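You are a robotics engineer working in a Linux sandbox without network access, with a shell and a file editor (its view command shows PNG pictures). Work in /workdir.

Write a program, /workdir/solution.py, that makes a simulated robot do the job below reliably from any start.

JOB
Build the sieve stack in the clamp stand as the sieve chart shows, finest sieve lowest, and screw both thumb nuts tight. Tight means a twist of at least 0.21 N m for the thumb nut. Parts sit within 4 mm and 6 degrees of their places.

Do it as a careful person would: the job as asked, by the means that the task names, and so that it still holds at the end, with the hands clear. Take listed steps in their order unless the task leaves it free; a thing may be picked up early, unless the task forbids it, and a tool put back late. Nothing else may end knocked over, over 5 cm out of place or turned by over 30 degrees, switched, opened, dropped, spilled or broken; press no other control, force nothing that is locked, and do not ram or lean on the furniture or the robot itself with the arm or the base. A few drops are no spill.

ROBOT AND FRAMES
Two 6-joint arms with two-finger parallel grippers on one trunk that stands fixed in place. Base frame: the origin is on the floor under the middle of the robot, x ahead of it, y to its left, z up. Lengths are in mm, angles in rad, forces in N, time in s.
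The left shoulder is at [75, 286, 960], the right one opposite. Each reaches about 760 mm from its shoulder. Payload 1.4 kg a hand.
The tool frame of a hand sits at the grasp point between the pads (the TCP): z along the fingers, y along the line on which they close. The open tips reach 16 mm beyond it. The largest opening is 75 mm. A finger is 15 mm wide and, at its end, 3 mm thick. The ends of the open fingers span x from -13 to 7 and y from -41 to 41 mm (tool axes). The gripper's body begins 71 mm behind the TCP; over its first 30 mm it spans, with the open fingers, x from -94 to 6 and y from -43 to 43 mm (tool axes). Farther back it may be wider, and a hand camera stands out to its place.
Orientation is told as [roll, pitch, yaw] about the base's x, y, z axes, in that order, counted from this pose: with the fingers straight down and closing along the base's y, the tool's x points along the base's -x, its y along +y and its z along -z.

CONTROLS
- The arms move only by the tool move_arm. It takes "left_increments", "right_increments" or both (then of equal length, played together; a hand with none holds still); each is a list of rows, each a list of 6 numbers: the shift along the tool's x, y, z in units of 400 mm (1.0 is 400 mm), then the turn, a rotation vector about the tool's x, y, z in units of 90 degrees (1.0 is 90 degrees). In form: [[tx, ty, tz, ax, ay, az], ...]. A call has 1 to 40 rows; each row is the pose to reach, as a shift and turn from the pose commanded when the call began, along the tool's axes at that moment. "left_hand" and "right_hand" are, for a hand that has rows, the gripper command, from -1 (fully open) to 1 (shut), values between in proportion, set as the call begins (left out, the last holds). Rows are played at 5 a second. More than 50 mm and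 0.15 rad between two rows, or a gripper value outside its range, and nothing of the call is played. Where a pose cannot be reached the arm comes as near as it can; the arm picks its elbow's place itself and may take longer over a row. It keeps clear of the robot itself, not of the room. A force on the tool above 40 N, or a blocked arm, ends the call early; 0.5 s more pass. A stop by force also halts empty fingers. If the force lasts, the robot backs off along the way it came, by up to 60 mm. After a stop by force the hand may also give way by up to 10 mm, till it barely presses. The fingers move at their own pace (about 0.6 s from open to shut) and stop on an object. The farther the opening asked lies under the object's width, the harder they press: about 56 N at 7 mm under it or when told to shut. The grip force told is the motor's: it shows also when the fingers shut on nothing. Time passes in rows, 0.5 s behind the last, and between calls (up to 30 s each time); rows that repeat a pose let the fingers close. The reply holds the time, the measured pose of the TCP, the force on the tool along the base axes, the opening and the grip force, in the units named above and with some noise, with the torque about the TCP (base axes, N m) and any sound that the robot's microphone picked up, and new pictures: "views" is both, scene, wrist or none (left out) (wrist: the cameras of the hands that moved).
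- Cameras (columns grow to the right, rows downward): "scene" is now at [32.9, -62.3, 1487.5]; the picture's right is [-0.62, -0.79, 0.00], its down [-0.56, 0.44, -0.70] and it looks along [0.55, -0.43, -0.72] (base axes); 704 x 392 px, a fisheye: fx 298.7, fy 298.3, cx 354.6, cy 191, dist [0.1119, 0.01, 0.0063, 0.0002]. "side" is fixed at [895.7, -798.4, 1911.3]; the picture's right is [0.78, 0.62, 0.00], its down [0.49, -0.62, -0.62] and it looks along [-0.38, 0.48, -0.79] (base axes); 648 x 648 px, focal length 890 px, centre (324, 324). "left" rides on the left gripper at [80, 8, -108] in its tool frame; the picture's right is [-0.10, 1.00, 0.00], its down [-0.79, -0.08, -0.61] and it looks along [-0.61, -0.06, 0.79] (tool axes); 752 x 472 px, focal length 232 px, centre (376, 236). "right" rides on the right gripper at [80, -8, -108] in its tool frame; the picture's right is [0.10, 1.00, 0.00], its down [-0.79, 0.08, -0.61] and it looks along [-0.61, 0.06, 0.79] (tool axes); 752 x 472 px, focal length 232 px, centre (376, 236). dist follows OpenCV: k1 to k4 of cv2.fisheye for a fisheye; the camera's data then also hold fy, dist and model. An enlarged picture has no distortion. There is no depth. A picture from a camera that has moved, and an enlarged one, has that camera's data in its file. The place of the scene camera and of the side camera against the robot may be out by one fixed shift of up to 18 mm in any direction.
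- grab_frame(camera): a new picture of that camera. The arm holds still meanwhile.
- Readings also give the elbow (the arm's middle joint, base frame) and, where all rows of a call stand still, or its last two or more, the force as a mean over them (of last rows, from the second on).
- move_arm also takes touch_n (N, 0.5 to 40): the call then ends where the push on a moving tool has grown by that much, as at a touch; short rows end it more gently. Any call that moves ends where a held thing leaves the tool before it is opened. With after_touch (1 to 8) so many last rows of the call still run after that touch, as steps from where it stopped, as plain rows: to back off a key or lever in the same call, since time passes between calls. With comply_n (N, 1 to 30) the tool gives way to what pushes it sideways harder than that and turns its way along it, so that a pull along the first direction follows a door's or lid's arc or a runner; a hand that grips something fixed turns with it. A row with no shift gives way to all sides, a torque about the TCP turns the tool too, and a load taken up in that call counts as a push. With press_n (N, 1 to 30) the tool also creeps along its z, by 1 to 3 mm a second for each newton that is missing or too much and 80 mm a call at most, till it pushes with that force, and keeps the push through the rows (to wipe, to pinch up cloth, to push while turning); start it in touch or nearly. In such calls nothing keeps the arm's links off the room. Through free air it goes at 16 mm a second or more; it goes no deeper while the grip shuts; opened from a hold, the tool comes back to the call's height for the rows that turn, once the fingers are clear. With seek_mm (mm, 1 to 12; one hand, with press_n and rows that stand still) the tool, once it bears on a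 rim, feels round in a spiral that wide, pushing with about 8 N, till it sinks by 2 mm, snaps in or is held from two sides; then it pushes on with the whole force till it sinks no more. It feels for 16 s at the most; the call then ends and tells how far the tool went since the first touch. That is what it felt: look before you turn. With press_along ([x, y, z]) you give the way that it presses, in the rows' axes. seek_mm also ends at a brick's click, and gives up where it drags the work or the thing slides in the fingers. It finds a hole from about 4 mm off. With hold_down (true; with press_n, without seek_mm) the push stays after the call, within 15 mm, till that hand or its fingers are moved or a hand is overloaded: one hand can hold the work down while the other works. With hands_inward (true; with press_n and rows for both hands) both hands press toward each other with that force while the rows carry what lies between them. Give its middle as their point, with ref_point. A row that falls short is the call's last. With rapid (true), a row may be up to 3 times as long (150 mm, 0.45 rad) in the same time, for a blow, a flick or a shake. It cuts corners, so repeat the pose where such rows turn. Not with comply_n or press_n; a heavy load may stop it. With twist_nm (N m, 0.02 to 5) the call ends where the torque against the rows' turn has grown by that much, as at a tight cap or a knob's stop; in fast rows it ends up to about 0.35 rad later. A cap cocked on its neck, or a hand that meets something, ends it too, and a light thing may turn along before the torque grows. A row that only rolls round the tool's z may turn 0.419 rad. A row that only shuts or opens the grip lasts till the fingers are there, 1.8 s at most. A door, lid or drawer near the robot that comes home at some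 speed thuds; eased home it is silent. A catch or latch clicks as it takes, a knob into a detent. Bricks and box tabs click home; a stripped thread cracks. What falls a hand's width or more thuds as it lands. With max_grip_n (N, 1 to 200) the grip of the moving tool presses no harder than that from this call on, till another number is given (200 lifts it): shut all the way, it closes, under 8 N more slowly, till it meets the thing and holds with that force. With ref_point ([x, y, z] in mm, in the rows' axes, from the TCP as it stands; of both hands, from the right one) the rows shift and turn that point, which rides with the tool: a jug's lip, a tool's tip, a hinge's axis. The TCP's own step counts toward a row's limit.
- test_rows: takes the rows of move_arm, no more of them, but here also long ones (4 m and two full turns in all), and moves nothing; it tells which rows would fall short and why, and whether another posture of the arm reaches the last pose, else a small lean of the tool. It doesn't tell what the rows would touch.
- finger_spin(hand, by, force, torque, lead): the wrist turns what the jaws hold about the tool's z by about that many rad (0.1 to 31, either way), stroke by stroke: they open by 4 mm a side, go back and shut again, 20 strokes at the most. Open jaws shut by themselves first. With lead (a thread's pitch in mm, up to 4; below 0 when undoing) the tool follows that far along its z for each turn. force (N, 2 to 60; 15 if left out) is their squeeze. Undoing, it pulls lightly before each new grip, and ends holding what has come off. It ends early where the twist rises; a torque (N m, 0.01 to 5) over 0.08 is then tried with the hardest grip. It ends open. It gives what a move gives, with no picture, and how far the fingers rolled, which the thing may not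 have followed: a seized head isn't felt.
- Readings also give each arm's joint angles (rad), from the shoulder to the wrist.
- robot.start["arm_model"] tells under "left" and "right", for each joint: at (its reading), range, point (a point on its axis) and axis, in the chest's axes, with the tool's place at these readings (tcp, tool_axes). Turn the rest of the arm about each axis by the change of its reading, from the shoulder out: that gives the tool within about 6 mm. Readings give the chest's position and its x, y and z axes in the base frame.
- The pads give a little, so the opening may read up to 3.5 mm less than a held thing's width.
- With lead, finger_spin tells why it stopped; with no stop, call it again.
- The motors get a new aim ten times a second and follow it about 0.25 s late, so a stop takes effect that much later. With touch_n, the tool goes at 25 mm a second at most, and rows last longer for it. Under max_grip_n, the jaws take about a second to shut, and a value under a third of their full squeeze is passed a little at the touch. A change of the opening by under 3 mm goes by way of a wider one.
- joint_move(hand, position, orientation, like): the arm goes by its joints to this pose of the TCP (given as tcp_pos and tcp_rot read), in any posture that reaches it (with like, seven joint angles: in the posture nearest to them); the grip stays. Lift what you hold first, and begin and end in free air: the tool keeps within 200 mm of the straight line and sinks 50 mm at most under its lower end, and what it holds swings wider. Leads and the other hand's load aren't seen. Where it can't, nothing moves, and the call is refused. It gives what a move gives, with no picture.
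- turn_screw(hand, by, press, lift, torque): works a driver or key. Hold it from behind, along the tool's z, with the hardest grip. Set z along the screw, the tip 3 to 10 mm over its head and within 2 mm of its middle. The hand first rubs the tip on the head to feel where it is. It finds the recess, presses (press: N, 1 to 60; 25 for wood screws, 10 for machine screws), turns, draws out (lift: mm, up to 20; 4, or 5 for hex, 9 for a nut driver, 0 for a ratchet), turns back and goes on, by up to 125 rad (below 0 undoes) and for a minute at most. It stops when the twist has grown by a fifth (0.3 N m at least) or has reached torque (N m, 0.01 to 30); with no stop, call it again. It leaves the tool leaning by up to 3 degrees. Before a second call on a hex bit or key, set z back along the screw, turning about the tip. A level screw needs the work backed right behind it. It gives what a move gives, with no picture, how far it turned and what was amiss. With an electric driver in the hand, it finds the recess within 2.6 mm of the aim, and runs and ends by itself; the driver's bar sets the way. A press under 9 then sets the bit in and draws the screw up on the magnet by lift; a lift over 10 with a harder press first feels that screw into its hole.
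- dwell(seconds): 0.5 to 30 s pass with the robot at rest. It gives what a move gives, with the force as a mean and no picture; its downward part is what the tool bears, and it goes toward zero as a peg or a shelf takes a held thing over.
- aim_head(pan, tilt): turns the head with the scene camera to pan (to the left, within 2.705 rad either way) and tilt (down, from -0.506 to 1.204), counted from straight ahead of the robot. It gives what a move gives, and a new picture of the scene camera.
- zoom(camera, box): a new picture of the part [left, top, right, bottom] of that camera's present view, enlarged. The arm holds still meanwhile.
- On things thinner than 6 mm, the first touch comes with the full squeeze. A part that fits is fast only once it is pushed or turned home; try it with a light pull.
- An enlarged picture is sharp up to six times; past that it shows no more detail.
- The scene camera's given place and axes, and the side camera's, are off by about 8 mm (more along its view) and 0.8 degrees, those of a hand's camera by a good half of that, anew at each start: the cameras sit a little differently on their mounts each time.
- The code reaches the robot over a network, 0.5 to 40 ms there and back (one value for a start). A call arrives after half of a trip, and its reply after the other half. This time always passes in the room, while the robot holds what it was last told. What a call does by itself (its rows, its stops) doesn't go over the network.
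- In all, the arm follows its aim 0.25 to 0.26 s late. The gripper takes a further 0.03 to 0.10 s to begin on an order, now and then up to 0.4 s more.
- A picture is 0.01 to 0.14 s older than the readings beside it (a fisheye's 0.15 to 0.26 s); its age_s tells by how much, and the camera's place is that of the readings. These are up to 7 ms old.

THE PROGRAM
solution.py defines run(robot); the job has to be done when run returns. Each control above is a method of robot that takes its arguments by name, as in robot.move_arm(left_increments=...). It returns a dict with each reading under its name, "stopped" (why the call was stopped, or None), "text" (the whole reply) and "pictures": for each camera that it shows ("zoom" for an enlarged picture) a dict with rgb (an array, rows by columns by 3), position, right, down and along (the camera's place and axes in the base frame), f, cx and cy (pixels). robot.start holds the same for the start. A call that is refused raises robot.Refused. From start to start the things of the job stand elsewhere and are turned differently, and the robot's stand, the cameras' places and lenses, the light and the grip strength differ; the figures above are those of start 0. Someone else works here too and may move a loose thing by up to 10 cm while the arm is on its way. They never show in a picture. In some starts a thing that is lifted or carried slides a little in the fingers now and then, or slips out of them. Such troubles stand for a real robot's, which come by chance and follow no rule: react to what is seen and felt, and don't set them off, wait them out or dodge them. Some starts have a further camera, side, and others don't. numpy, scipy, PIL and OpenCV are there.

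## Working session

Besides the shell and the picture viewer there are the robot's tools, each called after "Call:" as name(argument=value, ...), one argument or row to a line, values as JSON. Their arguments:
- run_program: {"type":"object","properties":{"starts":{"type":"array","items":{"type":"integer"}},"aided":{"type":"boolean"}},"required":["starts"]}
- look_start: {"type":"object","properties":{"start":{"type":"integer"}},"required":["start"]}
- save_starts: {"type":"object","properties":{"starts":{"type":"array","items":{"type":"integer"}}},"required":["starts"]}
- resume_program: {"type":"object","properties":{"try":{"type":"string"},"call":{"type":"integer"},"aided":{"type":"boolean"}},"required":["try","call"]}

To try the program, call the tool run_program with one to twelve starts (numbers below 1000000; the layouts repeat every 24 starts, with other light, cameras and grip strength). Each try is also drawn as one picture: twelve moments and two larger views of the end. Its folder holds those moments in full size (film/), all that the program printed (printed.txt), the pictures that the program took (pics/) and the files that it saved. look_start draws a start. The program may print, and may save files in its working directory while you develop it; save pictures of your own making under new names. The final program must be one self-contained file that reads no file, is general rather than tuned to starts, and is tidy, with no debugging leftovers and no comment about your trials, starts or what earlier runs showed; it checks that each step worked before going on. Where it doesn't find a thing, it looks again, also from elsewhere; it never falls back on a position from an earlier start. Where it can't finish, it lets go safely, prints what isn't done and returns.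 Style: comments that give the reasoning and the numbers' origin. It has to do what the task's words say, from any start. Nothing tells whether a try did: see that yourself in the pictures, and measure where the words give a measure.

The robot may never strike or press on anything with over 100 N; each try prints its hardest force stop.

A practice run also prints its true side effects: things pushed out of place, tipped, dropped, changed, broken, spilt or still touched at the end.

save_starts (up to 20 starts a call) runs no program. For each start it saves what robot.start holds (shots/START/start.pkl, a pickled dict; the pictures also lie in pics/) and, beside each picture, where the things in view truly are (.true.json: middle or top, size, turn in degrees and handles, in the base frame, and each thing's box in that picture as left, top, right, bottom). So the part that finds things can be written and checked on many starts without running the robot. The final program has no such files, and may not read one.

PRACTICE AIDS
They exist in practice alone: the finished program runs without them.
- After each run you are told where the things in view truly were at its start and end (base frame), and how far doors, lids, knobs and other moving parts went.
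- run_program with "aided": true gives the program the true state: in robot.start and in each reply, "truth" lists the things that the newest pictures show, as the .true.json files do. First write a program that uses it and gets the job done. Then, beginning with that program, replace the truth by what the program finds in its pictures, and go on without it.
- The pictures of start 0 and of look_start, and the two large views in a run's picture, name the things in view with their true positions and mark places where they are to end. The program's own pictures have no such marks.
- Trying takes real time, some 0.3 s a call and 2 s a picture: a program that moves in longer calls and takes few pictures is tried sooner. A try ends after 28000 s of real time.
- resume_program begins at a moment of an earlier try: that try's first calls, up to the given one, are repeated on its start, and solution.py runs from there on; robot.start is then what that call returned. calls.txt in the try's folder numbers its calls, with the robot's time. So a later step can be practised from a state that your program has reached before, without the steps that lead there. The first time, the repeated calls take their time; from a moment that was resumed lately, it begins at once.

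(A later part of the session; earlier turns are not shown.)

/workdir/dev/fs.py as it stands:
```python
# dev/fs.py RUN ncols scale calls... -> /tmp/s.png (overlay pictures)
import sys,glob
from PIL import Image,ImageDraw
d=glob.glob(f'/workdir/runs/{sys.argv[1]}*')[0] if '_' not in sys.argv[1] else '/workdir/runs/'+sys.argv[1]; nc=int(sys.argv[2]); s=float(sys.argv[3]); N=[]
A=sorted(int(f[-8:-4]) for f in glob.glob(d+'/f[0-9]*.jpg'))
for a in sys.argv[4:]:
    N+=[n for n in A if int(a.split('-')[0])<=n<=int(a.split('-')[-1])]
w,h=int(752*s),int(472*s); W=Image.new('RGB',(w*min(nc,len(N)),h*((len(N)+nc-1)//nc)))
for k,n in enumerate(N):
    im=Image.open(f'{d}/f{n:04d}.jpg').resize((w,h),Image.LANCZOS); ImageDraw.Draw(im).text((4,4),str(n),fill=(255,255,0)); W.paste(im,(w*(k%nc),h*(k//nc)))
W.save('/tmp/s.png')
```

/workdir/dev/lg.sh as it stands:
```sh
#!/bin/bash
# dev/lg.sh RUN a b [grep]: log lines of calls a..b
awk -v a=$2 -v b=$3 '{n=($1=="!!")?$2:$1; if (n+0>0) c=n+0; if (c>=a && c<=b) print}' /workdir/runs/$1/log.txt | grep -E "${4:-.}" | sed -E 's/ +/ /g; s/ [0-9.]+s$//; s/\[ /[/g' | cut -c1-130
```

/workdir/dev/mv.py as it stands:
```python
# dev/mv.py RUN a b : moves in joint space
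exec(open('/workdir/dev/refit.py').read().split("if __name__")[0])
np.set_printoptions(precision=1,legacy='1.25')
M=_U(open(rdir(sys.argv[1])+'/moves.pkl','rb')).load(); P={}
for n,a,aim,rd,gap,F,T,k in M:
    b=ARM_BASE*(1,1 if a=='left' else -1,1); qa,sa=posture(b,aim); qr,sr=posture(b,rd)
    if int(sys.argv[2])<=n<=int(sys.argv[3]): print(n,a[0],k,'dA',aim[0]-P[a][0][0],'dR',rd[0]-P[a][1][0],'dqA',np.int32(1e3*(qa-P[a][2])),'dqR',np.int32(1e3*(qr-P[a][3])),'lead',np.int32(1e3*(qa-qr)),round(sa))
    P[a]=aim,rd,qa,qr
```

```bash
cd /workdir && cat src/d_survey.py; dev/lg.sh 039_start138 340 420; cat runs/039_start138/printed.txt | head -20
```

```text
# ---------------------------------------------------------------------------
# Finding the parts with the head camera.
# ---------------------------------------------------------------------------

BENCH_AREA = (240, 720, -620, 420)  # x and y limits: what the arms can reach of a bench ahead
BENCH_HEIGHTS = np.arange(690, 871, 15)  # 15 changes a rim's size in the picture by 2 %

# The chart's order from the bottom up, and the colour of each label band in the shade.
BANDS = {"pan": (10, 8, 6), "0.125 mm sieve": (74, 63, 48), "0.25 mm sieve": (37, 18, 54),
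         "0.5 mm sieve": (12, 16, 27), "1 mm sieve": (18, 27, 11), "2 mm sieve": (110, 84, 10),
         "4 mm sieve": (50, 10, 6)}

SHAPES = dict.fromkeys(BANDS, SIEVE) | {"stand": STAND, "lid": LID, "bar": BAR, "sleeve": SLEEVE, "nut": NUT}

# For each shape: the height of the face by which it is spotted from above, and
# the turn after which it looks the same again.
FACES = {SIEVE: (29, 0), STAND: (16, np.pi), BAR: (12, np.pi), LID: (8, 0), NUT: (15, 0), SLEEVE: (16, 0)}
PLAN_SCALE = 0.55  # the search runs at about 1 px a mm, the head camera's sharpness
SPOTTED = 0.44  # the support that chance can give somewhere on a whole bench


class Part:
    def __init__(self, name, shape, pose, support=0.0):
        self.name, self.shape, self.pose, self.support = name, shape, pose, support


def fisheye_pixel(picture, point):
    x, y, z = ((point - picture["position"]) @ picture[k] for k in ("right", "down", "along"))
    angle = np.arctan2(np.hypot(x, y), z)
    angle *= 1 + sum(k * angle ** (2 * i + 2) for i, k in enumerate(picture["dist"]))
    return np.array([picture["cx"], picture["cy"]]) + picture["f"] * angle * unit(np.array([x, y]))


def plan_view(tiles, height):
    """Join pictures from one eye into one that looks straight down, at 1.6 px a mm
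    on the given level. In it every level circle is a true circle."""
    k, eye, (x0, x1, y0, y1) = 1.6, tiles[0].eye, BENCH_AREA
    size = int(k * (y1 - y0)), int(k * (x1 - x0))
    u, v = np.meshgrid(np.linspace(0, size[0], 3), np.linspace(0, size[1], 3))
    marks = np.stack([x1 - (v + 0.5) / k, y1 - (u + 0.5) / k, 0 * u + height], -1).reshape(-1, 3)
    total = 0
    for tile in tiles:
        rows, columns = (np.minimum(np.arange(n), np.arange(n)[::-1]) for n in tile.rgb.shape[:2])
        fade = np.minimum(np.minimum.outer(rows, columns), 60).astype(np.float32)[..., None]
        warp = cv2.findHomography(tile.pixels(marks), np.c_[u.ravel(), v.ravel()])[0]
        total = total + cv2.warpPerspective(np.dstack([tile.rgb * fade, fade]), warp, size)
    return View(total[..., :3] / (total[..., 3:] + 1e-6), eye, np.c_[-Y, -X, -Z],
                k * (eye[2] - height), (k * (y1 - eye[1]), k * (x1 - eye[0])))


def slide_scores(maps, pixels, normals, span):
    """The mean edge clearness under an outline, for every shift of it up to span (x, y)."""
    height, width = maps[0].shape
    total = np.zeros((2 * span[1] + 1, 2 * span[0] + 1), np.float32)
    for (u, v), k in zip((np.round(pixels).astype(int) - span).tolist(), direction_bins(normals)):
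        u0, v0, u1, v1 = max(u, 0), max(v, 0), min(u + total.shape[1], width), min(v + total.shape[0], height)
        if u0 < u1 and v0 < v1:
            total[v0 - v:v1 - v, u0 - u:u1 - u] += maps[k][v0:v1, u0:u1]
    return total / max(len(pixels), 1)


def peaks(scores, count, apart):
    """The best local maxima of a map, as (score, (x, y))."""
    v, u = np.nonzero(scores >= np.maximum(cv2.dilate(scores, np.ones((2 * apart + 1,) * 2)), 1e-3))
    return [(scores[v[i], u[i]], np.array([u[i], v[i]])) for i in np.argsort(-scores[v, u])[:count]]


def spot(view, maps, shape, bench, count):
    """Likely poses of a shape on the bench, best first, by its face seen from above."""
    (face, period), scale = FACES[shape], PLAN_SCALE
    points, tangents, _ = shape.edges((np.zeros(3), LEVEL), 1e4 * Z)
    on_face = np.abs(points[:, 2] - face) < 2.1
    middle = np.array([np.mean(BENCH_AREA[:2]), np.mean(BENCH_AREA[2:]), bench])
    span = np.array(maps[0].shape[::-1]) // 2
    mm = (view.eye[2] - bench - face) / view.f / scale
    found = []
    for yaw in np.arange(0, period + 1e-6, 2 * DEG):
        pixels, normals = view.outline((middle, turn(Z * yaw)), points[on_face][::2], tangents[on_face][::2])
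        for score, at in peaks(slide_scores(maps, (pixels + 0.5) * scale - 0.5, normals, span), count, 5):
            found.append((score, (middle + view.axes[:, :2] @ (at - span) * mm, turn(Z * yaw))))
    return sorted(found, key=lambda f: -f[0])[:count]


def wall_colours(view, shape, pose, radius, heights):
    """Colours of a round part's near wall at this radius and these heights."""
    facing = bearing((view.eye - pose[0]) @ pose[1])
    points = pose[0] + np.array([radius * ahead(facing + a) + z * Z
                                 for a in np.linspace(-1, 1, 31) for z in heights]) @ pose[1].T
    pixels = view.pixels(points)
    pixels = pixels[~shape.hides(pose, points, view.eye) & view.shows(pixels)]
    return view.colours(pixels) if len(pixels) else np.full((1, 3), 128.0)


def band_mismatch(view, pose, names):
    """How unlike the named sieves' colours a band is. Hue counts more than
    brightness, and only the best quarter counts, as lettering covers much of it."""
    band = wall_colours(view, SIEVE, pose, 27.5, (13.5, 15, 17, 19, 21, 22.5))
    apart = np.log(band + 12)[:, None] - np.log(np.array([BANDS[name] for name in names]) + 12)
    brighter = apart.mean(-1)
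    return np.percentile(np.hypot(norm(apart - brighter[..., None]), 0.45 * brighter), 25, axis=0)


def levels_off(view, stand, names):
    """All sieves have the same outline, so a stack of them may be found a level too high or low.
    With three of the named bands in view, their colours tell by how many levels it lies higher."""
    def mismatches(shift):
        poses = [compose(stand, ((PLATE_TOP + (level + shift) * PITCH) * Z, LEVEL)) for level in range(len(names))]
        return [band_mismatch(view, pose, [name]) for pose, name in zip(poses, names)
                if view.shows(view.pixels(pose[0] + 18 * Z + 27 * unit(flat(view.eye - pose[0]))))]

    if len(mismatches(0)) < 3:
        return 0
    return min((-1, 0, 1), key=lambda shift: np.mean(mismatches(shift)) + 0.1 * abs(shift))


def colour_suits(view, shape, pose):
    """Lid and nuts are brass, with far less blue than the bench; sleeves are black."""
    if shape is SLEEVE:
        return np.median(wall_colours(view, shape, pose, 10, (5, 8, 11))) < 70
    if shape in (LID, NUT):
        wall = (12, (12, 15, 18)) if shape is LID else (14, (8, 10, 12))
        red, _, blue = np.median(wall_colours(view, shape, pose, *wall), 0)
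        return blue < 0.42 * red
    return True


def bench_height(tiles):
    """The rims' known size tells how far away the bench is."""
    view = plan_view(tiles, BENCH_HEIGHTS.mean())
    maps = view.edge_maps(PLAN_SCALE)
    rims = max((spot(view, maps, SIEVE, height, 5) for height in BENCH_HEIGHTS),
               key=lambda rims: sum(score for score, _ in rims))
    return np.median([refine(view, SIEVE, pose, pose, (20, 20, 20, 0, 0, 0)).pose[0][2]
                      for _, pose in rims])


def find_parts(tiles, bench, names, known):
    """Those of the named parts that stand upright on the bench, apart from the known ones."""
    view = plan_view(tiles, bench)
    maps = view.edge_maps(PLAN_SCALE)
    parts = []
    for shape, (_, period) in FACES.items():
        wanted = [name for name in names if SHAPES[name] is shape]
        spread = (3, 3, 0.1, 0, 0, 0.01 * period)
        likely = spot(view, maps, shape, bench, 5 if period else len(wanted) + 16) if wanted else []
        found = []
        for fit in sorted((refine(view, shape, pose, pose, spread) for _, pose in likely), key=lambda f: -f.support):
            middle = fit.pose[0][None] + 8 * Z
            taken = any(norm(fit.pose[0] - p.pose[0]) < 18 or p.shape.hides(p.pose, middle, view.eye)[0]
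                        for p in known + parts + found)
            if (len(found) < len(wanted) and not taken and fit.support > SPOTTED
                    and colour_suits(view, shape, fit.pose)):
                found.append(Part(wanted[0], shape, fit.pose, fit.support))
        if shape is SIEVE and found:
            for i, j in zip(*linear_sum_assignment([band_mismatch(view, p.pose, wanted) for p in found])):
                found[i].name = wanted[j]
        parts += found
    return parts


 343 ASM r7 s0.72 d [-0. 0. 0.3] a [0. -0.1 -0.1] top [0.4 -0.2]
 343 SIEVE r3 s0.75 d [0.1 0. -0.1] a [0. -0.1 0. ]
 343 miss [0.3 -0.9 10.9] lean 0.1 gap 35.9 true [1. -1. 10.] tilt 0 yaw -120.0 stand [565.0, -90.0] -90.0 0
 345 lowered [0.6 0.3 0.6] cmd [2.2 1.1 5.1]
 346 ASM r7 s0.73 d [-0.3 1.2 0.7] a [0. -0. 0.1] top [0.7 -0.4]
 346 SIEVE r3 s0.75 d [0.2 0.2 -0.1] a [0.1 -0.1 0. ]
 346 miss [0.7 -0.5 0.5] lean 0.2 gap 35.9 true [2. -1. 0.] tilt 0 yaw -120.0 stand [565.0, -90.0] -90.0 0
 350 ASM r12 s0.77 d [-0.1 -0.3 0.2] a [-0. -0. -0.3] top [0.7 -0.5]
 350 SIEVE r6 s0.80 d [0.5 -0.6 0.5] a [0.2 0. -0. ]
== checkpoint 350 t 497 wall 736
350 t=497 PICK lid [446.3 -432.9 785.5] right tilt 38 yaw -19/24 ease 16
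 353 LID r25 s0.75 d [-2. -13.5 -2.8] a [-2.8 1.6 0. ]
 355 LID r7 s0.72 d [-0.1 -0.6 -0.3] a [-0.3 0.3 -0. ]
 357 LID r5 s0.67 d [-0.1 0.1 -0.5] a [0.2 -0. 0. ]
 358 LID r5 s0.68 d [-0.3 0.1 -0.1] a [0. 0.1 0. ]
 362 LID r6 s0.64 d [0.1 0.2 0.1] a [-0. 0. 0.]
 held gap 22.3 hold [15.1 0.2 23. ] offset [5. 5.6 -3.9] skew [3.8 1.8 -1.6]
 364 ASM r20 s0.68 d [1. -1.1 -1.9] a [0.2 0.1 0.3] top [1.3 -0.4]
 364 LID r5 s0.64 d [-0.7 -0.4 0.3] a [-0.2 0.1 -0. ]
 367 ASM r7 s0.71 d [-0.4 -0.9 -0.3] a [-0.3 -0.1 -0.3] top [1.1 -0.5]
 367 LID r3 s0.63 d [0.6 0.4 -0.3] a [0.3 -0.1 -0. ]
 367 miss [-1.3 0.5 15.6] lean 0.5 gap 22.4 true [-1. 0. 15.] tilt 1 yaw 137.0 stand [565.0, -90.0] -90.0 0
 369 ASM r7 s0.72 d [0.6 0.5 2.1] a [0. -0.3 -0.2] top [1.2 -0.4]
 369 LID r3 s0.64 d [-0.3 -0.2 0.1] a [-0. 0.2 -0. ]
 369 miss [-0.7 -0.7 8.1] lean 0.7 gap 22.4 true [1. 0. 7.] tilt 1 yaw 136.0 stand [565.0, -90.0] -90.0 0
 371 lowered [-0.3 0.8 1.2] cmd [3.1 1.4 3.5]
 372 ASM r7 s0.73 d [-1.3 1.7 -1.1] a [0. 0.1 0.1] top [1. -1.]
 372 LID r3 s0.76 d [0.4 0.2 -0.1] a [0.1 -0.1 0. ]
 372 miss [1.3 -1. 2.2] lean 0.2 gap 22.4 true [2. -1. 1.] tilt 0 yaw 136.0 stand [565.0, -90.0] -90.0 0
 375 ASM r12 s0.74 d [0.7 -2.2 0.3] a [0. 0. -0.4] top [1. -1.1]
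 375 LID r6 s0.78 d [0.9 -1.2 0.7] a [0.1 0. 0. ]
== checkpoint 375 t 531 wall 786
375 t=531 PICK bar [434.8 -233.1 785.5] right tilt 40 yaw 356/0 ease 13
 378 BAR r25 s0.86 d [3.6 -1.8 -3.6] a [-0.5 -0. -0.3]
 380 BAR r7 s0.73 d [-0.7 -0.5 0.3] a [-0.4 0.6 0.3]
 382 BAR r5 s0.65 d [-0.2 0.7 0.1] a [-0.2 0.4 0.2]
 384 BAR r5 s0.72 d [-0. 1.5 0.4] a [-1.1 -0. 0.2]
 !! 387 stopped in row 6 (right hand): the held thing left the tool; the commanded pose is now the measured one []
388 Could not fit the bar: the right hand has lost its hold.
 402 ASM r45 s0.64 d [4.9 1.6 -5.5] a [-2.4 -1. -0.5] top [0.9 -1.2]
 403 ASM r10 s0.65 d [-0.4 0.2 0.2] a [-0.1 -0.1 0.3] top [1. -0.9]
 406 ASM r45 s0.67 d [5.2 18.9 7.2] a [-0.4 -2.8 3.2] top [1. -0.9]
 407 ASM r10 s0.69 d [-0.8 -0. -0.3] a [-0. -0.3 -1.9] top [1. -0.9]
 407 survey 5 of 5 bench 785.5 [559.9 -96.5 785.5]
407 t=585 PICK bar [434.2 -235.2 785.5] right tilt 44 yaw 356/-1 ease 13
 410 BAR r25 s0.79 d [6.1 -5.2 -2. ] a [-0.8 -0.6 0.1]
 413 BAR r7 s0.69 d [-1.9 -0.6 1.4] a [-0.6 0.7 0. ]
 415 BAR r5 s0.65 d [0.8 1. -0.8] a [-0.8 0.1 0.1]
 416 BAR r5 s0.63 d [-0.5 -0.1 -0.3] a [-0.3 0.1 -0. ]
 420 BAR r6 s0.63 d [0.3 1.1 -0.4] a [0.4 0.1 -0.1]
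 held gap 22.9 hold [10.1 0.3 18.1] offset [6.9 12.7 -3.2] skew [2.9 2.9 -1.2]
79 Could not fit the pan: the pan stops 6 mm from its seat.
388 Could not fit the bar: the right hand has lost its hold.
left 0
calls 686 t 898.0 wall 1240 {'move_arm': (422, 683), 'aim_head': (3, 6), 'zoom': (260, 227), 'dwell': (1, 1)}
```

```bash
cd /workdir && export OMP_NUM_THREADS=1 OPENBLAS_NUM_THREADS=1; dev/lg.sh 039_start135 440 500; python3 dev/fs.py 039_start138 3 0.6 378-384; grep -E "^ *(38[3-9])" runs/039_start138/calls.txt | cut -c1-200
```

```text
 442 ASM r7 s0.66 d [0.7 0.2 1.1] a [0.1 -0.2 0. ] top [0.5 0.4]
 442 BAR r3 s0.73 d [0.1 0. 0. ] a [-0. 0. 0.]
 442 miss [-1.9 -0.5 3.1] lean 0.3 gap 23.3 true [-2. -1. 3.] tilt 1 yaw -149.0 stand [565.0, 10.0] -90.0 0
 444 ASM r7 s0.68 d [-1. 0.1 -1.9] a [-0.1 0.2 0. ] top [0.4 0.5]
 444 BAR r3 s0.72 d [-0.1 -0.1 -0. ] a [-0.1 -0.1 -0. ]
 444 miss [-0.9 -0.1 6. ] lean 0.1 gap 23.3 true [-1. -1. 5.] tilt 1 yaw -149.0 stand [565.0, 10.0] -90.0 0
 445 lowered [0.2 -0. 1. ] cmd [2.7 2.5 5.5]
 446 ASM r7 s0.68 d [-0.1 0.3 1.1] a [0.2 -0.1 0. ] top [0.5 0.4]
 446 BAR r3 s0.74 d [0.1 0.1 0. ] a [0.1 0. -0. ]
 446 miss [-0.8 0.1 0.4] lean 0.0 gap 23.3 true [-1. -1. 0.] tilt 1 yaw -149.0 stand [565.0, 10.0] -90.0 0
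448 t=677 PICK bar [558.8 9.3 991.2] right tilt 84 yaw 30/90 ease 12
 451 ASM r20 s0.71 d [5.9 3. -4.4] a [0.4 -0.1 -0.5] top [-0.1 -0. ]
 452 BAR r8 s0.79 d [-0.2 0.1 -2.5] a [-0.3 0.5 0.5]
 454 BAR r7 s0.74 d [0.3 -2. 1.5] a [0. 0.3 -0.1]
 456 BAR r5 s0.69 d [0. 0.2 0.9] a [0.1 0.1 0.1]
 458 BAR r5 s0.72 d [0.2 0.2 0.3] a [-0.2 0.1 0. ]
 !! 461 stopped in row 6 (right hand): the held thing left the tool; the commanded pose is now the measured one [('heard', 'thud')
462 Could not fit the bar: the right hand has lost its hold.
 476 ASM r45 s0.63 d [12. 5.8 -19.3] a [3.8 1.3 -3.7] top [-0. -0.1]
 477 ASM r10 s0.64 d [-0.2 -0.1 -0.2] a [-0.1 -0.1 0.3] top [0. -0.4]
 478 ASM r12 s0.67 d [-0.6 0.1 -0.2] a [0.1 0.1 0. ] top [-0.3 -1.1]
 478 BAR r6 s0.39 d [0.5 0.5 -1.1] a [5.3 -2.6 0.1]
 481 ASM r45 s0.63 d [12.6 -10.8 -25.4] a [-2.4 1.9 -2.7] top [-0.2 -1. ]
 482 ASM r10 s0.66 d [-0.3 -0.5 -1.1] a [0. 0.1 0.4] top [-0.3 -1.1]
 483 ASM r12 s0.67 d [-0.7 -0.1 -0.1] a [-0.1 0.3 0.1] top [-0.4 -1.1]
 483 BAR r6 s0.19 d [-1.5 -1.7 6.5] a [-0.3 0.7 0. ]
 483 survey 5 of 5 bench 787.2 [558.6 9.1 787.2]
483 t=731 PICK bar [457. 120.7 787.2] left tilt 50 yaw 281/-9 ease 10
 487 BAR r25 s0.69 d [-0.3 -22.8 -1.3] a [-4.4 1.9 0.9]
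 491 BAR r7 s0.60 d [-1.5 1.6 0.1] a [1.3 -0.8 0.2]
 493 BAR r5 s0.63 d [1. 0.9 0.7] a [-0.2 -2.1 0.4]
 498 BAR r5 s0.62 d [0.4 -0.6 0.3] a [-0.1 0.1 0.3]
383 541.6 s move_arm
384 541.6 s zoom
385 544.8 s move_arm
386 546.0 s move_arm
387 547.9 s move_arm
388 549.4 s dwell
389 553.4 s move_arm
```

```bash
cd /workdir && dev/lg.sh 039_start132 285 440 | cut -c1-150
```

```text
 288 ASM r7 s0.72 d [-0.6 0.8 -0.3] a [0.1 0.1 -0.1] top [1.5 -0.7]
 288 BAR r3 s0.94 d [-0.1 0.1 0. ] a [0. -0. -0.]
 288 miss [0.4 -0.2 3.1] lean 0.0 gap 22.9 true [0. 1. 9.] tilt 5 yaw -30.0 stand [615.0, 10.0] -90.0 0
 289 lowered [-1.4 1. -1.3] cmd [4.8 -2.2 8.4]
 290 ASM r7 s0.72 d [0.7 -0.4 1.7] a [-0.1 -0.2 -0. ] top [1.7 -0.6]
 290 BAR r3 s0.92 d [-0. -0.1 -0. ] a [0. 0. -0.]
 290 miss [-1.5 1.1 -3.9] lean 0.7 gap 22.9 true [-2. 2. 3.] tilt 4 yaw -30.0 stand [615.0, 10.0] -90.0 0
292 t=446 PICK bar [608.7 10.7 1003. ] left tilt 92 yaw -30/-90 ease 8
 295 ASM r20 s0.72 d [-6.3 -5.6 -0.7] a [1.3 -0.8 -3.2] top [1. 0.1]
 296 BAR r8 s0.79 d [0.6 0.4 -1. ] a [0.3 -0. -0.5]
 298 BAR r7 s0.76 d [-0.2 3.7 0.3] a [0.8 0.1 -0. ]
 300 BAR r5 s0.73 d [-1.4 -1.5 1. ] a [0.4 0.2 -0.1]
 302 BAR r5 s0.75 d [-0.2 0.2 1.7] a [0.3 -0.1 -0.2]
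 306 BAR r6 s0.62 d [0.9 -1.1 -1.7] a [0.6 1.3 0.3]
 held gap 23.1 hold [11.2 0. 20.8] offset [-0.2 2. -16.5] skew [5.2 -0.3 3.1]
306 Could not fit the bar: the left arm has no free way.
 308 ASM r7 s0.70 d [1.2 1.2 -1.2] a [0.4 0.2 -0. ] top [0.7 0.2]
 308 BAR r3 s0.70 d [-0. 0. -0.1] a [-0. -0. -0.]
 308 miss [-1.3 -1.1 41.5] lean 0.9 gap 23.1 true [-2. -1. 41.] tilt 0 yaw -30.0 stand [615.0, 10.0] -90.0 0
 313 ASM r7 s0.73 d [0. 1.5 -0.7] a [0.2 0.3 -0. ] top [0.8 0. ]
 313 BAR r3 s0.79 d [-0.1 0.2 -1.1] a [0.4 0.6 0. ]
 313 miss [-0.3 -1.9 1.2] lean 0.8 gap 23.1 true [-1. -1. 2.] tilt 1 yaw -31.0 stand [615.0, 10.0] -90.0 0
 315 ASM r7 s0.73 d [0.1 0.2 0.3] a [-0.1 -0. 0.2] top [0.8 0.1]
 315 BAR r3 s0.81 d [0. 0. -0.2] a [0. 0.3 0.1]
 315 miss [0.3 -1. 3.4] lean 0.8 gap 23.1 true [-1. -1. 3.] tilt 1 yaw -31.0 stand [615.0, 10.0] -90.0 0
 316 lowered [-0.3 -0.1 -0.9] cmd [1.5 -0.6 7. ]
 317 ASM r7 s0.74 d [-0.2 0. -0.9] a [0.1 -0. -0.2] top [0.8 0.1]
 317 BAR r3 s0.83 d [-0.1 0.1 -0.6] a [0.1 0.3 0. ]
 317 miss [0.7 -0. -1. ] lean 0.6 gap 23.1 true [0. -0. 0.] tilt 1 yaw -31.0 stand [615.0, 10.0] -90.0 0
 331 ASM r45 s0.63 d [5.3 -9.6 -28.3] a [-6.8 0.5 -0.3] top [0.6 -0.3]
 332 ASM r10 s0.66 d [0.1 0.1 -0.6] a [-0. 0.2 0.4] top [0.6 -0.6]
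 333 ASM r12 s0.64 d [-0.4 0.2 0. ] a [-0.2 0.2 0.2] top [0.1 -0.3]
 333 BAR r6 s0.67 d [4.7 1.3 1.3] a [-0.3 0.7 -0.7]
 336 ASM r45 s0.66 d [5.9 2. -16.9] a [5.6 -1.1 -4.3] top [0.2 -0.7]
 337 ASM r10 s0.67 d [-0.2 -0.4 -0.2] a [0.1 -0. 0.2] top [0.2 -1. ]
 337 survey 5 of 5 bench 799.0 [608.5 10.6 799. ]
337 t=512 PICK bar [613.2 11.9 1004.3] left tilt 82 yaw -31/-90 ease 7
 341 ASM r20 s0.71 d [-8.1 -2.6 5.6] a [1.7 0.1 -3.2] top [0.3 -0.1]
 342 BAR r8 s0.77 d [-3.1 -2. -1. ] a [0.2 -0.1 0.9]
 345 BAR r7 s0.72 d [0.2 3.8 1.5] a [-0.2 -0.1 0.3]
 347 BAR r5 s0.74 d [-0.5 -1.6 -0.7] a [0. -0.3 -0.1]
 350 BAR r5 s0.75 d [1. 1.7 -0.3] a [0.1 -0.2 0.1]
 354 BAR r6 s0.62 d [-0.2 -2.6 1.6] a [-0.1 0.4 0.2]
 held gap 23.1 hold [7.8 0.1 22.2] offset [-0.7 0.5 -19.4] skew [5.3 -0.8 2.9]
 356 ASM r20 s0.74 d [-11.7 23.7 -3.7] a [3.2 2.2 -0. ] top [1. -0.1]
 356 BAR r5 s0.68 d [-0. -0. -0.] a [0.1 -0.2 -0. ]
 358 ASM r10 s0.73 d [-0.6 -2.2 2.4] a [-0.6 1.1 0.9] top [0.8 0.3]
 360 ASM r10 s0.70 d [-0.5 0. 1.6] a [0.2 0. -0.1] top [0.5 0.8]
 362 ASM r10 s0.69 d [-0.5 1.6 -1.8] a [-0.4 -0.1 0.2] top [0.9 0.7]
 365 ASM r7 s0.72 d [0.2 0.3 0.6] a [0.2 -0.1 -0.1] top [0.7 0.4]
 365 BAR r3 s0.72 d [0.1 0.4 -0.3] a [-0.1 -0.2 -0. ]
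 365 miss [-6.2 0.7 49.9] lean 0.2 gap 23.1 true [-7. 2. 49.] tilt 0 yaw -90.0 stand [615.0, 10.0] -90.0 0
 370 ASM r7 s0.72 d [0. -2.2 0.5] a [0.1 -0.1 -0.1] top [0.7 0.3]
 370 BAR r3 s0.72 d [-0.2 0.1 0.1] a [-0. 0.2 -0.1]
 370 miss [-4.4 2.1 47.5] lean 0.6 gap 23.1 true [-4. 3. 46.] tilt 1 yaw -90.0 stand [615.0, 10.0] -90.0 0
 375 ASM r7 s0.71 d [0. -1.1 -0.3] a [-0. 0.1 -0.1] top [0.7 0.2]
 375 BAR r3 s0.80 d [0.1 0.1 -0. ] a [-0.1 -0.1 -0. ]
 375 miss [-4. 1. 43.] lean 1.5 gap 23.1 true [-4. 1. 42.] tilt 2 yaw -91.0 stand [615.0, 10.0] -90.0 0
 380 ASM r7 s0.72 d [0. 0.1 -0.2] a [0.1 -0. -0. ] top [0.8 0.2]
 380 BAR r3 s0.80 d [0. -0. 0.] a [0. -0.4 -0. ]
 380 miss [-3.2 -0.5 42.9] lean 1.4 gap 23.1 true [-3. 0. 42.] tilt 1 yaw -90.0 stand [615.0, 10.0] -90.0 0
 385 ASM r7 s0.72 d [-0.8 0.2 -0.8] a [0. 0.2 -0. ] top [0.8 0.1]
 385 BAR r3 s0.76 d [-0. 0.3 0.2] a [-0.4 -0.3 -0.1]
 385 miss [-5.3 -0.1 43.6] lean 1.3 gap 23.1 true [-5. 0. 42.] tilt 0 yaw -90.0 stand [615.0, 10.0] -90.0 0
 390 ASM r7 s0.72 d [0.5 -0.1 -0.2] a [-0.1 0.1 0.2] top [0.9 0.1]
 390 BAR r3 s0.73 d [0.2 -0.2 -0.3] a [0.1 -0.2 0.2]
 390 miss [-6.3 -0.1 42.6] lean 1.6 gap 23.1 true [-7. 1. 42.] tilt 1 yaw -90.0 stand [615.0, 10.0] -90.0 0
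 395 ASM r7 s0.73 d [0.5 0.4 -0.4] a [0.1 -0. 0.1] top [0.9 0.1]
 395 BAR r3 s0.68 d [0. -0.2 0.2] a [0.5 -0.4 -0. ]
 395 miss [-9.3 -0.6 42.9] lean 0.8 gap 23.1 true [-9. 1. 42.] tilt 0 yaw -91.0 stand [615.0, 10.0] -90.0 0
 400 ASM r7 s0.71 d [0.3 1. 1.4] a [0.1 -0. -0. ] top [0.9 0. ]
 400 BAR r3 s0.75 d [-0.1 0.1 0. ] a [-0.1 -0.4 -0.2]
 400 miss [-4.9 -1.3 43.1] lean 1.2 gap 23.1 true [-5. 0. 42.] tilt 0 yaw -91.0 stand [615.0, 10.0] -90.0 0
 405 ASM r7 s0.72 d [-0.5 0.8 0.3] a [0.1 0.1 0.1] top [0.9 0.1]
 405 BAR r3 s0.76 d [0.2 0.1 -0.1] a [-0.1 -0.3 0.1]
 405 miss [-5.8 -0.3 43. ] lean 1.0 gap 23.1 true [-6. 1. 43.] tilt 1 yaw -90.0 stand [615.0, 10.0] -90.0 0
408 Could not fit the bar: the bar does not come to rest over its seat.
 410 ASM r7 s0.67 d [3.9 1.5 1.8] a [-0.3 0.2 0.8] top [0.6 0.2]
 410 BAR r3 s0.65 d [0.2 -0.4 0.2] a [-0.5 0.4 -0.1]
 410 miss [-1.4 -1.6 32.4] lean 2.8 gap 23.1 true [-0.7 -0.3 29.7] tilt 3 yaw -30.0 stand [615.0, 10.0] -90.0 0
 415 ASM r7 s0.72 d [-0.8 0.6 0.9] a [0.2 -0.1 -0.1] top [0.7 0.2]
 415 BAR r3 s0.75 d [0.1 -0. -1.3] a [0.1 1.3 0. ]
 415 miss [3.7 -0.6 -3.3] lean 1.8 gap 23.1 true [2.3 -0.3 -1.3] tilt 1 yaw -30.0 stand [615.0, 10.0] -90.0 0
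 420 ASM r7 s0.73 d [-0.3 -1.6 -0.1] a [-0. -0. -0.2] top [0.7 0.2]
 420 BAR r3 s0.78 d [0.1 -0. -0.4] a [-0.1 0.6 0.1]
 420 miss [0.2 1.8 -3.5] lean 1.5 gap 23.1 true [-0.7 1.7 -1.3] tilt 0 yaw -30.0 stand [615.0, 10.0] -90.0 0
 425 ASM r7 s0.73 d [0.2 0.4 0.2] a [-0. 0. -0.1] top [0.6 0.2]
 425 BAR r3 s0.72 d [0.1 -0.1 0.2] a [-0.3 0.1 -0. ]
 425 miss [0.3 -0.6 2.3] lean 0.4 gap 23.1 true [-0.7 -0.3 2.7] tilt 1 yaw -30.0 stand [615.0, 10.0] -90.0 0
 426 lowered [-0.5 0.4 -0.9] cmd [4.4 -0.1 7.3]
 427 ASM r7 s0.73 d [0.2 0.4 -1.8] a [0.1 -0. 0.1] top [0.6 0.2]
 427 BAR r3 s0.75 d [0. 0. -0.2] a [0.1 0.2 0. ]
 427 miss [0.2 0.1 0. ] lean 0.6 gap 23.1 true [-1.7 0.7 1.7] tilt 2 yaw -30.0 stand [615.0, 10.0] -90.0 0
```

View /tmp/s.png

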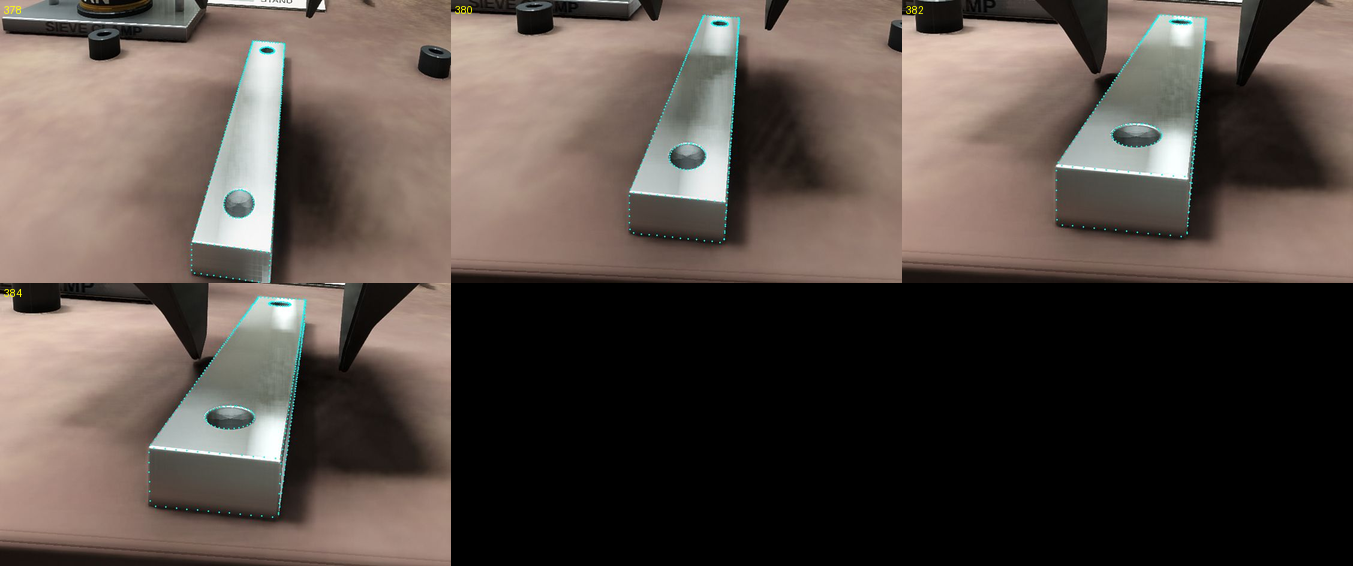

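```bash
cd /workdir && export OMP_NUM_THREADS=1 OPENBLAS_NUM_THREADS=1; python3 dev/mv.py 039_start132 362 400 | cut -c1-200; dev/lg.sh 039_start132 440 520 'PICK|miss|Could|held'; dev/lg.sh 039_start132 265 290
```

```text
363 l (2, 55.3) dA [-0.5  2.   9.4] dR [-0.9  2.6  2.4] dqA [  4 -27  34 -69  -6 -44] dqR [  5   4 -19  35 -11  17] lead [  0 -16  19 -63 -17 -35] 30
364 l (4, 54.5) dA [28.2  1.  -9.5] dR [27.4  0.2 -2.1] dqA [  10  270 -487  292   -9   59] dqR [   8  218 -398  191   -5   20] lead [  1  36 -68  36 -21   3] 2
366 l (2, 55.2) dA [-0.1 -0.9 -7.5] dR [-1.9 -1.  -6.1] dqA [-1 10  0 19  1 27] dqR [  0   0  30 -20 -21  11] lead [  0  47 -99  76   0  19] 2
367 l (2, 54.7) dA [ 2.7  0.4 -2.7] dR [ 2.7  0.4 -0.6] dqA [ 0  1  0  1 19  2] dqR [  0  28 -65  56  17  19] lead [  0  20 -33  21   2   2] 2
368 l (2, 54.8) dA [-1.1  0.  -0.4] dR [ 0.2 -0.2 -0.2] dqA [  0   1   0   1  -3 -17] dqR [  0  16 -33  29   0   6] lead [  0   5   0  -6   0 -21] 2
369 l (2, 54.5) dA [ 2.  -0.1  6.4] dR [ 0.8 -0.2  4.4] dqA [  0  -7   0 -27   0  -3] dqR [  0  -5   0 -18   0  -8] lead [  1   3   0 -16   0 -16] 2
371 l (2, 55.5) dA [ 0.3 -3.  -6.4] dR [-0.6 -1.9 -4.3] dqA [-6  9  0  2 12 -6] dqR [ -3  -2  22 -19  -1  -7] lead [ -1  14 -22   5  12 -15] 2
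372 l (2, 54.5) dA [-0.6  0.2 -1.7] dR [ 0.5 -0.1 -0.5] dqA [ 0  0  0 15  2 14] dqR [  0  -7  18 -18   1  -5] lead [ -1  23 -40  39  13   3] 2
373 l (2, 55.5) dA [ 0.5 -0.1 -1. ] dR [ 0.3 -0.3 -0.2] dqA [0 1 0 1 2 6] dqR [ 0  3 -5  0  0 -1] lead [ -1  21 -35  40  15  11] 2
374 l (2, 55.0) dA [ 0.4  0.  -1. ] dR [ 0.5 -0.2  0.2] dqA [0 1 0 1 2 2] dqR [ 0  3 -9  9  0 22] lead [ -1  18 -26  31  18  -8] 2
376 l (2, 55.6) dA [-2.1 -1.   4.2] dR [-0.6 -0.7  1.4] dqA [ -2  -8   0   3   3 -22] dqR [ -2   5 -26  35  17  -8] lead [  0   5   0  -1   4 -22] 2
377 l (2, 54.6) dA [ 1.3 -0.5 -2.3] dR [ 0.5  0.4 -1.5] dqA [  1  11   0 -28 -20  -2] dqR [  2   7   0 -14 -14  -2] lead [ -1   9   0 -15  -2 -23] 2
378 l (2, 55.1) dA [-1.7  0.3  2.8] dR [-0.4 -0.5  1.3] dqA [ -1 -12   0  28  20  -2] dqR [ -1 -12  21 -22   2 -13] lead [ -1   9 -21  35  15 -12] 2
379 l (2, 54.6) dA [ 2.   0.  -6.6] dR [ 1.5 -0.4 -1. ] dqA [ 0 11  0  0  1 20] dqR [  0  11 -21  23   1  21] lead [ -1   9   0  12  15 -12] 2
381 l (2, 55.3) dA [-3.8  0.7  6.8] dR [-2.4  0.5  1. ] dqA [  1 -11   0   8 -10 -21] dqR [ 0 -2  0  7 -2 -9] lead [  0   1   0  13   7 -25] 2
382 l (2, 55.6) dA [ 1.4 -0.3 -3.2] dR [-0.1 -0.2 -0.5] dqA [-1  3  0  0 12 -2] dqR [  0  -3  10 -14   0 -11] lead [  0   8 -10  28  18 -16] 2
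383 l (2, 55.2) dA [ 1.4  0.1 -4.4] dR [ 0.2  0.1 -1.2] dqA [ 0  7  0  1  0 19] dqR [  0 -12  30 -19   2   2] lead [  0  28 -40  50  16   1] 2
384 l (2, 54.7) dA [-0.9 -0.1 -1. ] dR [-0.4 -0.2 -0.3] dqA [ 0  2  0  2 -6  0] dqR [  0  -6  17 -15  -3  -3] lead [  0  37 -57  67  14   5] 2
386 l (2, 55.5) dA [-1.5  0.6 -4.2] dR [ 0.   0.2 -0.5] dqA [ 0  0  0 40 14 29] dqR [ 0  3 -9 20  1 29] lead [ -1  33 -48  87  27   5] 2
387 l (2, 54.6) dA [-0.2 -0.5 -0.4] dR [ 0.   0.  -0.2] dqA [-1  0  0  2  2  1] dqR [  0   4 -10  11   0   8] lead [ -2  28 -37  78  30  -2] 2
388 l (2, 55.5) dA [-0.9 -0.  -0.3] dR [-0.1 -0.3  0.2] dqA [  0   0   0   2   2 -19] dqR [  0  10 -25  22   4   0] lead [ -2  18 -12  58  28 -22] 2
389 l (2, 55.1) dA [-0.2  0.4  1.3] dR [-0.4  0.   0.8] dqA [ 0 -2  0  2  1 -2] dqR [  0   2 -12  21   5   2] lead [  0  13   0  38  25 -28] 2
391 l (2, 54.3) dA [-0.7  0.2  3.1] dR [-1.1  0.3  0. ] dqA [  2   1   0 -21 -20 -24] dqR [  2   3   5 -26 -20 -28] lead [  0  10  -5  43  24 -24] 2
392 l (2, 54.7) dA [ 1.6 -0.1  1.9] dR [-0.3 -0.1  1.3] dqA [-1 -7  0  0 20  0] dqR [-1 -4 -5 19 16 -6] lead [  0   7   0  25  28 -18] 2
393 l (2, 55.0) dA [ 1.6  0.3 -5.5] dR [ 0.   0.  -1.7] dqA [ 1 11  0 -4 -6 18] dqR [  0  -9  32 -34  -9  -5] lead [  0  29 -32  55  30   5] 2
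394 l (2, 54.8) dA [ 0.7  0.2 -1.4] dR [ 0.1  0.1 -0.4] dqA [0 0 0 4 9 2] dqR [  0   7 -12   9  -2   4] lead [  0  22 -19  50  42   3] 2
396 l (2, 55.1) dA [5.3 0.  2. ] dR [ 4.6 -0.2  0.2] dqA [  2   6   0 -65  -2 -56] dqR [  0  13 -19 -14   2 -19] lead [  0  14   0   0  37 -32] 2
397 l (2, 55.1) dA [-3.1  0.4  4.5] dR [-0.6  0.3  1.1] dqA [  0 -11   0  21   0  -2] dqR [ 0 -2  0 -4  0 -3] lead [  0   5   0  24  38 -31] 2
398 l (2, 55.3) dA [-0.6  0.  -1.6] dR [-0.2 -0.1 -0.3] dqA [ 0  2  0  5  0 -2] dqR [ 0  0  0 -3  2 -5] lead [  0   7   0  33  35 -28] 2
399 l (2, 55.0) dA [-0.3  0.2  0.7] dR [-0.1  0.   0. ] dqA [ 0  0  0  0 -1 -2] dqR [  0  -7  16 -15   0  -6] lead [  0  14 -16  49  33 -24] 2
447 t=662 PICK bar [617.4 14.7 1004.7] left tilt 88 yaw -31/-90 ease 6
 held gap 23.3 hold [8.2 0.1 21.8] offset [-2.7 -1.9 -18.8] skew [5. -0.3 3.4]
 474 miss [0.2 -1.2 52. ] lean 0.4 gap 23.3 true [0. -1. 51.] tilt 0 yaw -90.0 stand [615.0, 10.0] -90.0 0
 479 miss [-0.4 -0.3 43.1] lean 0.3 gap 23.3 true [0. 0. 43.] tilt 0 yaw -90.0 stand [615.0, 10.0] -90.0 0
 487 miss [-0.5 -0.5 3.8] lean 1.4 gap 23.3 true [0. 0. 3.] tilt 1 yaw -90.0 stand [615.0, 10.0] -90.0 0
491 t=727 PICK sleeve [408.5 -136.3 799. ] right tilt 52 yaw 25/25 ease 7
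 held gap 17.4 hold [7.8 1.5 18.1] offset [5.4 3. -19.3] skew [-4.6 -0.8 3. ]
 514 miss [-3.6 1.8 42. ] lean 0.7 gap 17.4 true [-2.2 2. 41. ] tilt 1 yaw 136.0 stand [615.0, 10.0] -90.0 0
 517 miss [-1.3 -0.5 34.4] lean 0.5 gap 17.4 true [-0.2 -0. 34. ] tilt 1 yaw 136.0 stand [615.0, 10.0] -90.0 0
 266 BAR r25 s0.71 d [-4.6 0.6 0.1] a [1.1 2.1 0.1]
 268 BAR r7 s0.70 d [-0.4 0.6 -0.2] a [0.2 0.1 0.4]
 270 BAR r5 s0.57 d [4.2 0.3 -2.3] a [1.5 0.6 2.6]
 275 BAR r5 s0.90 d [-1.5 2.1 -3.7] a [2.6 2.2 -0.4]
 279 BAR r6 s0.55 d [1.3 -1.4 1.9] a [-0.8 -0.7 0. ]
 held gap 22.9 hold [13.7 -0.6 17.6] offset [5.6 -1.4 -25. ] skew [1.1 -6.2 0.1]
 281 ASM r20 s0.71 d [1.4 3. 1.1] a [0. 0.3 0.4] top [1.6 -0.4]
 281 BAR r5 s0.92 d [-0.8 0.5 -1. ] a [0.4 0.8 -0.1]
 284 ASM r7 s0.71 d [0.1 1.2 -1. ] a [-0. -0.1 -0.4] top [1.5 -0.6]
 284 BAR r3 s0.94 d [-0.2 0.3 -0.1] a [0. 0. -0.]
 284 miss [-1.6 -0.4 10.9] lean 0.7 gap 22.9 true [-2. 0. 16.] tilt 4 yaw -30.0 stand [615.0, 10.0] -90.0 0
 288 ASM r7 s0.72 d [-0.6 0.8 -0.3] a [0.1 0.1 -0.1] top [1.5 -0.7]
 288 BAR r3 s0.94 d [-0.1 0.1 0. ] a [0. -0. -0.]
 288 miss [0.4 -0.2 3.1] lean 0.0 gap 22.9 true [0. 1. 9.] tilt 5 yaw -30.0 stand [615.0, 10.0] -90.0 0
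 289 lowered [-1.4 1. -1.3] cmd [4.8 -2.2 8.4]
 290 ASM r7 s0.72 d [0.7 -0.4 1.7] a [-0.1 -0.2 -0. ] top [1.7 -0.6]
 290 BAR r3 s0.92 d [-0. -0.1 -0. ] a [0. 0. -0.]
 290 miss [-1.5 1.1 -3.9] lean 0.7 gap 22.9 true [-2. 2. 3.] tilt 4 yaw -30.0 stand [615.0, 10.0] -90.0 0
```

```bash
cd /workdir && export OMP_NUM_THREADS=1 OPENBLAS_NUM_THREADS=1; python3 dev/fs.py 039_start132 3 0.6 266-290; dev/lg.sh 039_start132 255 266 PICK; cat dev/barplan.py; ls runs/039_start132/*.pkl; python3 dev/mv.py 039_start132 267 280 | cut -c1-200
```

```text
263 t=407 PICK bar [493.7 -70.3 799. ] left tilt 50 yaw 303/-30 ease 6
exec(open('/workdir/dev/refit.py').read().split("if __name__")[0])
np.set_printoptions(precision=1,legacy='1.25')
job=_U(open(rdir(sys.argv[1])+f'/state{int(sys.argv[2]):04d}.pkl','rb')).load(); job.assemble()
bar=[p for p in job.loose if p.name=='bar'][0]; position=compose(job.stand.pose,(BAR_SEAT*Z,LEVEL))[0]; posts=job.posts(bar)
stations = (0, ENGAGED[BAR] + 15), (0, 10), (RETREAT, 10)
for arm in job.arms:
    print(arm.name,arm.offset,turn_vector(arm.skew)/DEG)
    for tilt in LEVEL_TILTS[::2]:
        s=''
        for yaw in (0,-20*arm.side,-30*arm.side,-90*arm.side):
            hand = compose(standing(position, yaw*DEG), grip_on(BAR, tilt)); poses = [moved(hand, up * Z - back * ahead(yaw*DEG)) for back, up in stations]
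            s+=f' | {yaw}: r {[round(arm.reach([p])) for p in poses]} c {arm.clearances(poses,42,posts,job.bench).min():.0f}'
        print(round(tilt/DEG),s,[(arm.joints(p)[3:].round(2).tolist()) for p in poses[::2]],round(posture(arm.base,arm.as_read(poses[0]))[1]))
Job.pick=lambda j,c,p:print(c.arm.name,c.tilt/DEG,c.pick_yaw/DEG,c.place_yaw/DEG,c.ease); Job.set_on_stand=lambda *a:0
job.pick(*job.carry_for_bar([bar],position))
runs/039_start132/fits.pkl
runs/039_start132/moves.pkl
runs/039_start132/state0024.pkl
runs/039_start132/state0054.pkl
runs/039_start132/state0081.pkl
runs/039_start132/state0115.pkl
runs/039_start132/state0150.pkl
runs/039_start132/state0176.pkl
runs/039_start132/state0207.pkl
runs/039_start132/state0234.pkl
runs/039_start132/state0263.pkl
runs/039_start132/state0491.pkl
runs/039_start132/state0532.pkl
runs/039_start132/state0569.pkl
runs/039_start132/state0604.pkl
runs/039_start132/state0664.pkl
267 l (4, 0.0) dA [ -3.9   1.1 -29.2] dR [ -1.2  -0.1 -26.8] dqA [  0  63 -18   8  -2 -18] dqR [  0  62 -13 -12   0  -5] lead [  0   7  -8   6 -12  -3] 118
269 l (5, 0.0) dA [  1.7   0.5 -27.6] dR [ -0.9   0.2 -28.4] dqA [ -1  62  16 -84  13   2] dqR [  0  62  13 -70   1   0] lead [ 0  6 -5 -8  0  0] 121
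271 l (2, 0.1) dA [ 1.2  2.2 -5.2] dR [ 4.4 -1.3 -2.1] dqA [ -9  14 -44  76  58 -32] dqR [ -8  16 -43  46  47 -23] lead [ 0  4 -6 21 10 -9] 114
272 l (2, 0.1) dA [1.2 0.4 4.8] dR [0.5 0.5 1.4] dqA [  1 -11   2   2   1   4] dqR [ 0 -2 -4 10  4 -2] lead [ 0 -4  0 13  6 -2] 114
273 l (2, 0.1) dA [ 0.7 -3.  -1. ] dR [-0.3 -0.2 -1. ] dqA [  0   7   2 -26 -15  10] dqR [ 0  2  0 -2 -1  1] lead [  0   1   2 -10  -6   7] 114
274 l (2, 0.2) dA [-0.4  1.5  1.7] dR [0.4 0.3 0.6] dqA [ 0 -7  1 10  6 -5] dqR [ 1 -1  0 -1 -2  0] lead [ 0 -4  3  1  1  1] 115
276 l (1, 12.0) dA [0. 0. 0.] dR [-0.5 -0.7  0.4] dqA [0 0 0 0 0 0] dqR [-1 -1  2 -4 -1  0] lead [ 0 -3  0  5  2  1] 115
277 l (1, 55.4) dA [0. 0. 0.] dR [0. 0. 0.] dqA [0 0 0 0 0 0] dqR [0 0 0 0 0 0] lead [ 0 -3  0  5  2  1] 115
278 l (6, 55.3) dA [-1.5 -0.1 50.6] dR [-2.9  1.8 44.4] dqA [   0 -106  -40  151   -2    0] dqR [  0 -98 -37 155   0   0] lead [  0 -11  -1   1   0   1] 108
280 l (18, 54.5) dA [ 44.7  77.9 184.5] dR [ 40.8  79.  181.9] dqA [ 102 -297 -210  375  255 -231] dqR [ 101 -303 -209  408  254 -222] lead [  2  -5  -2 -31   0  -7] 77
```

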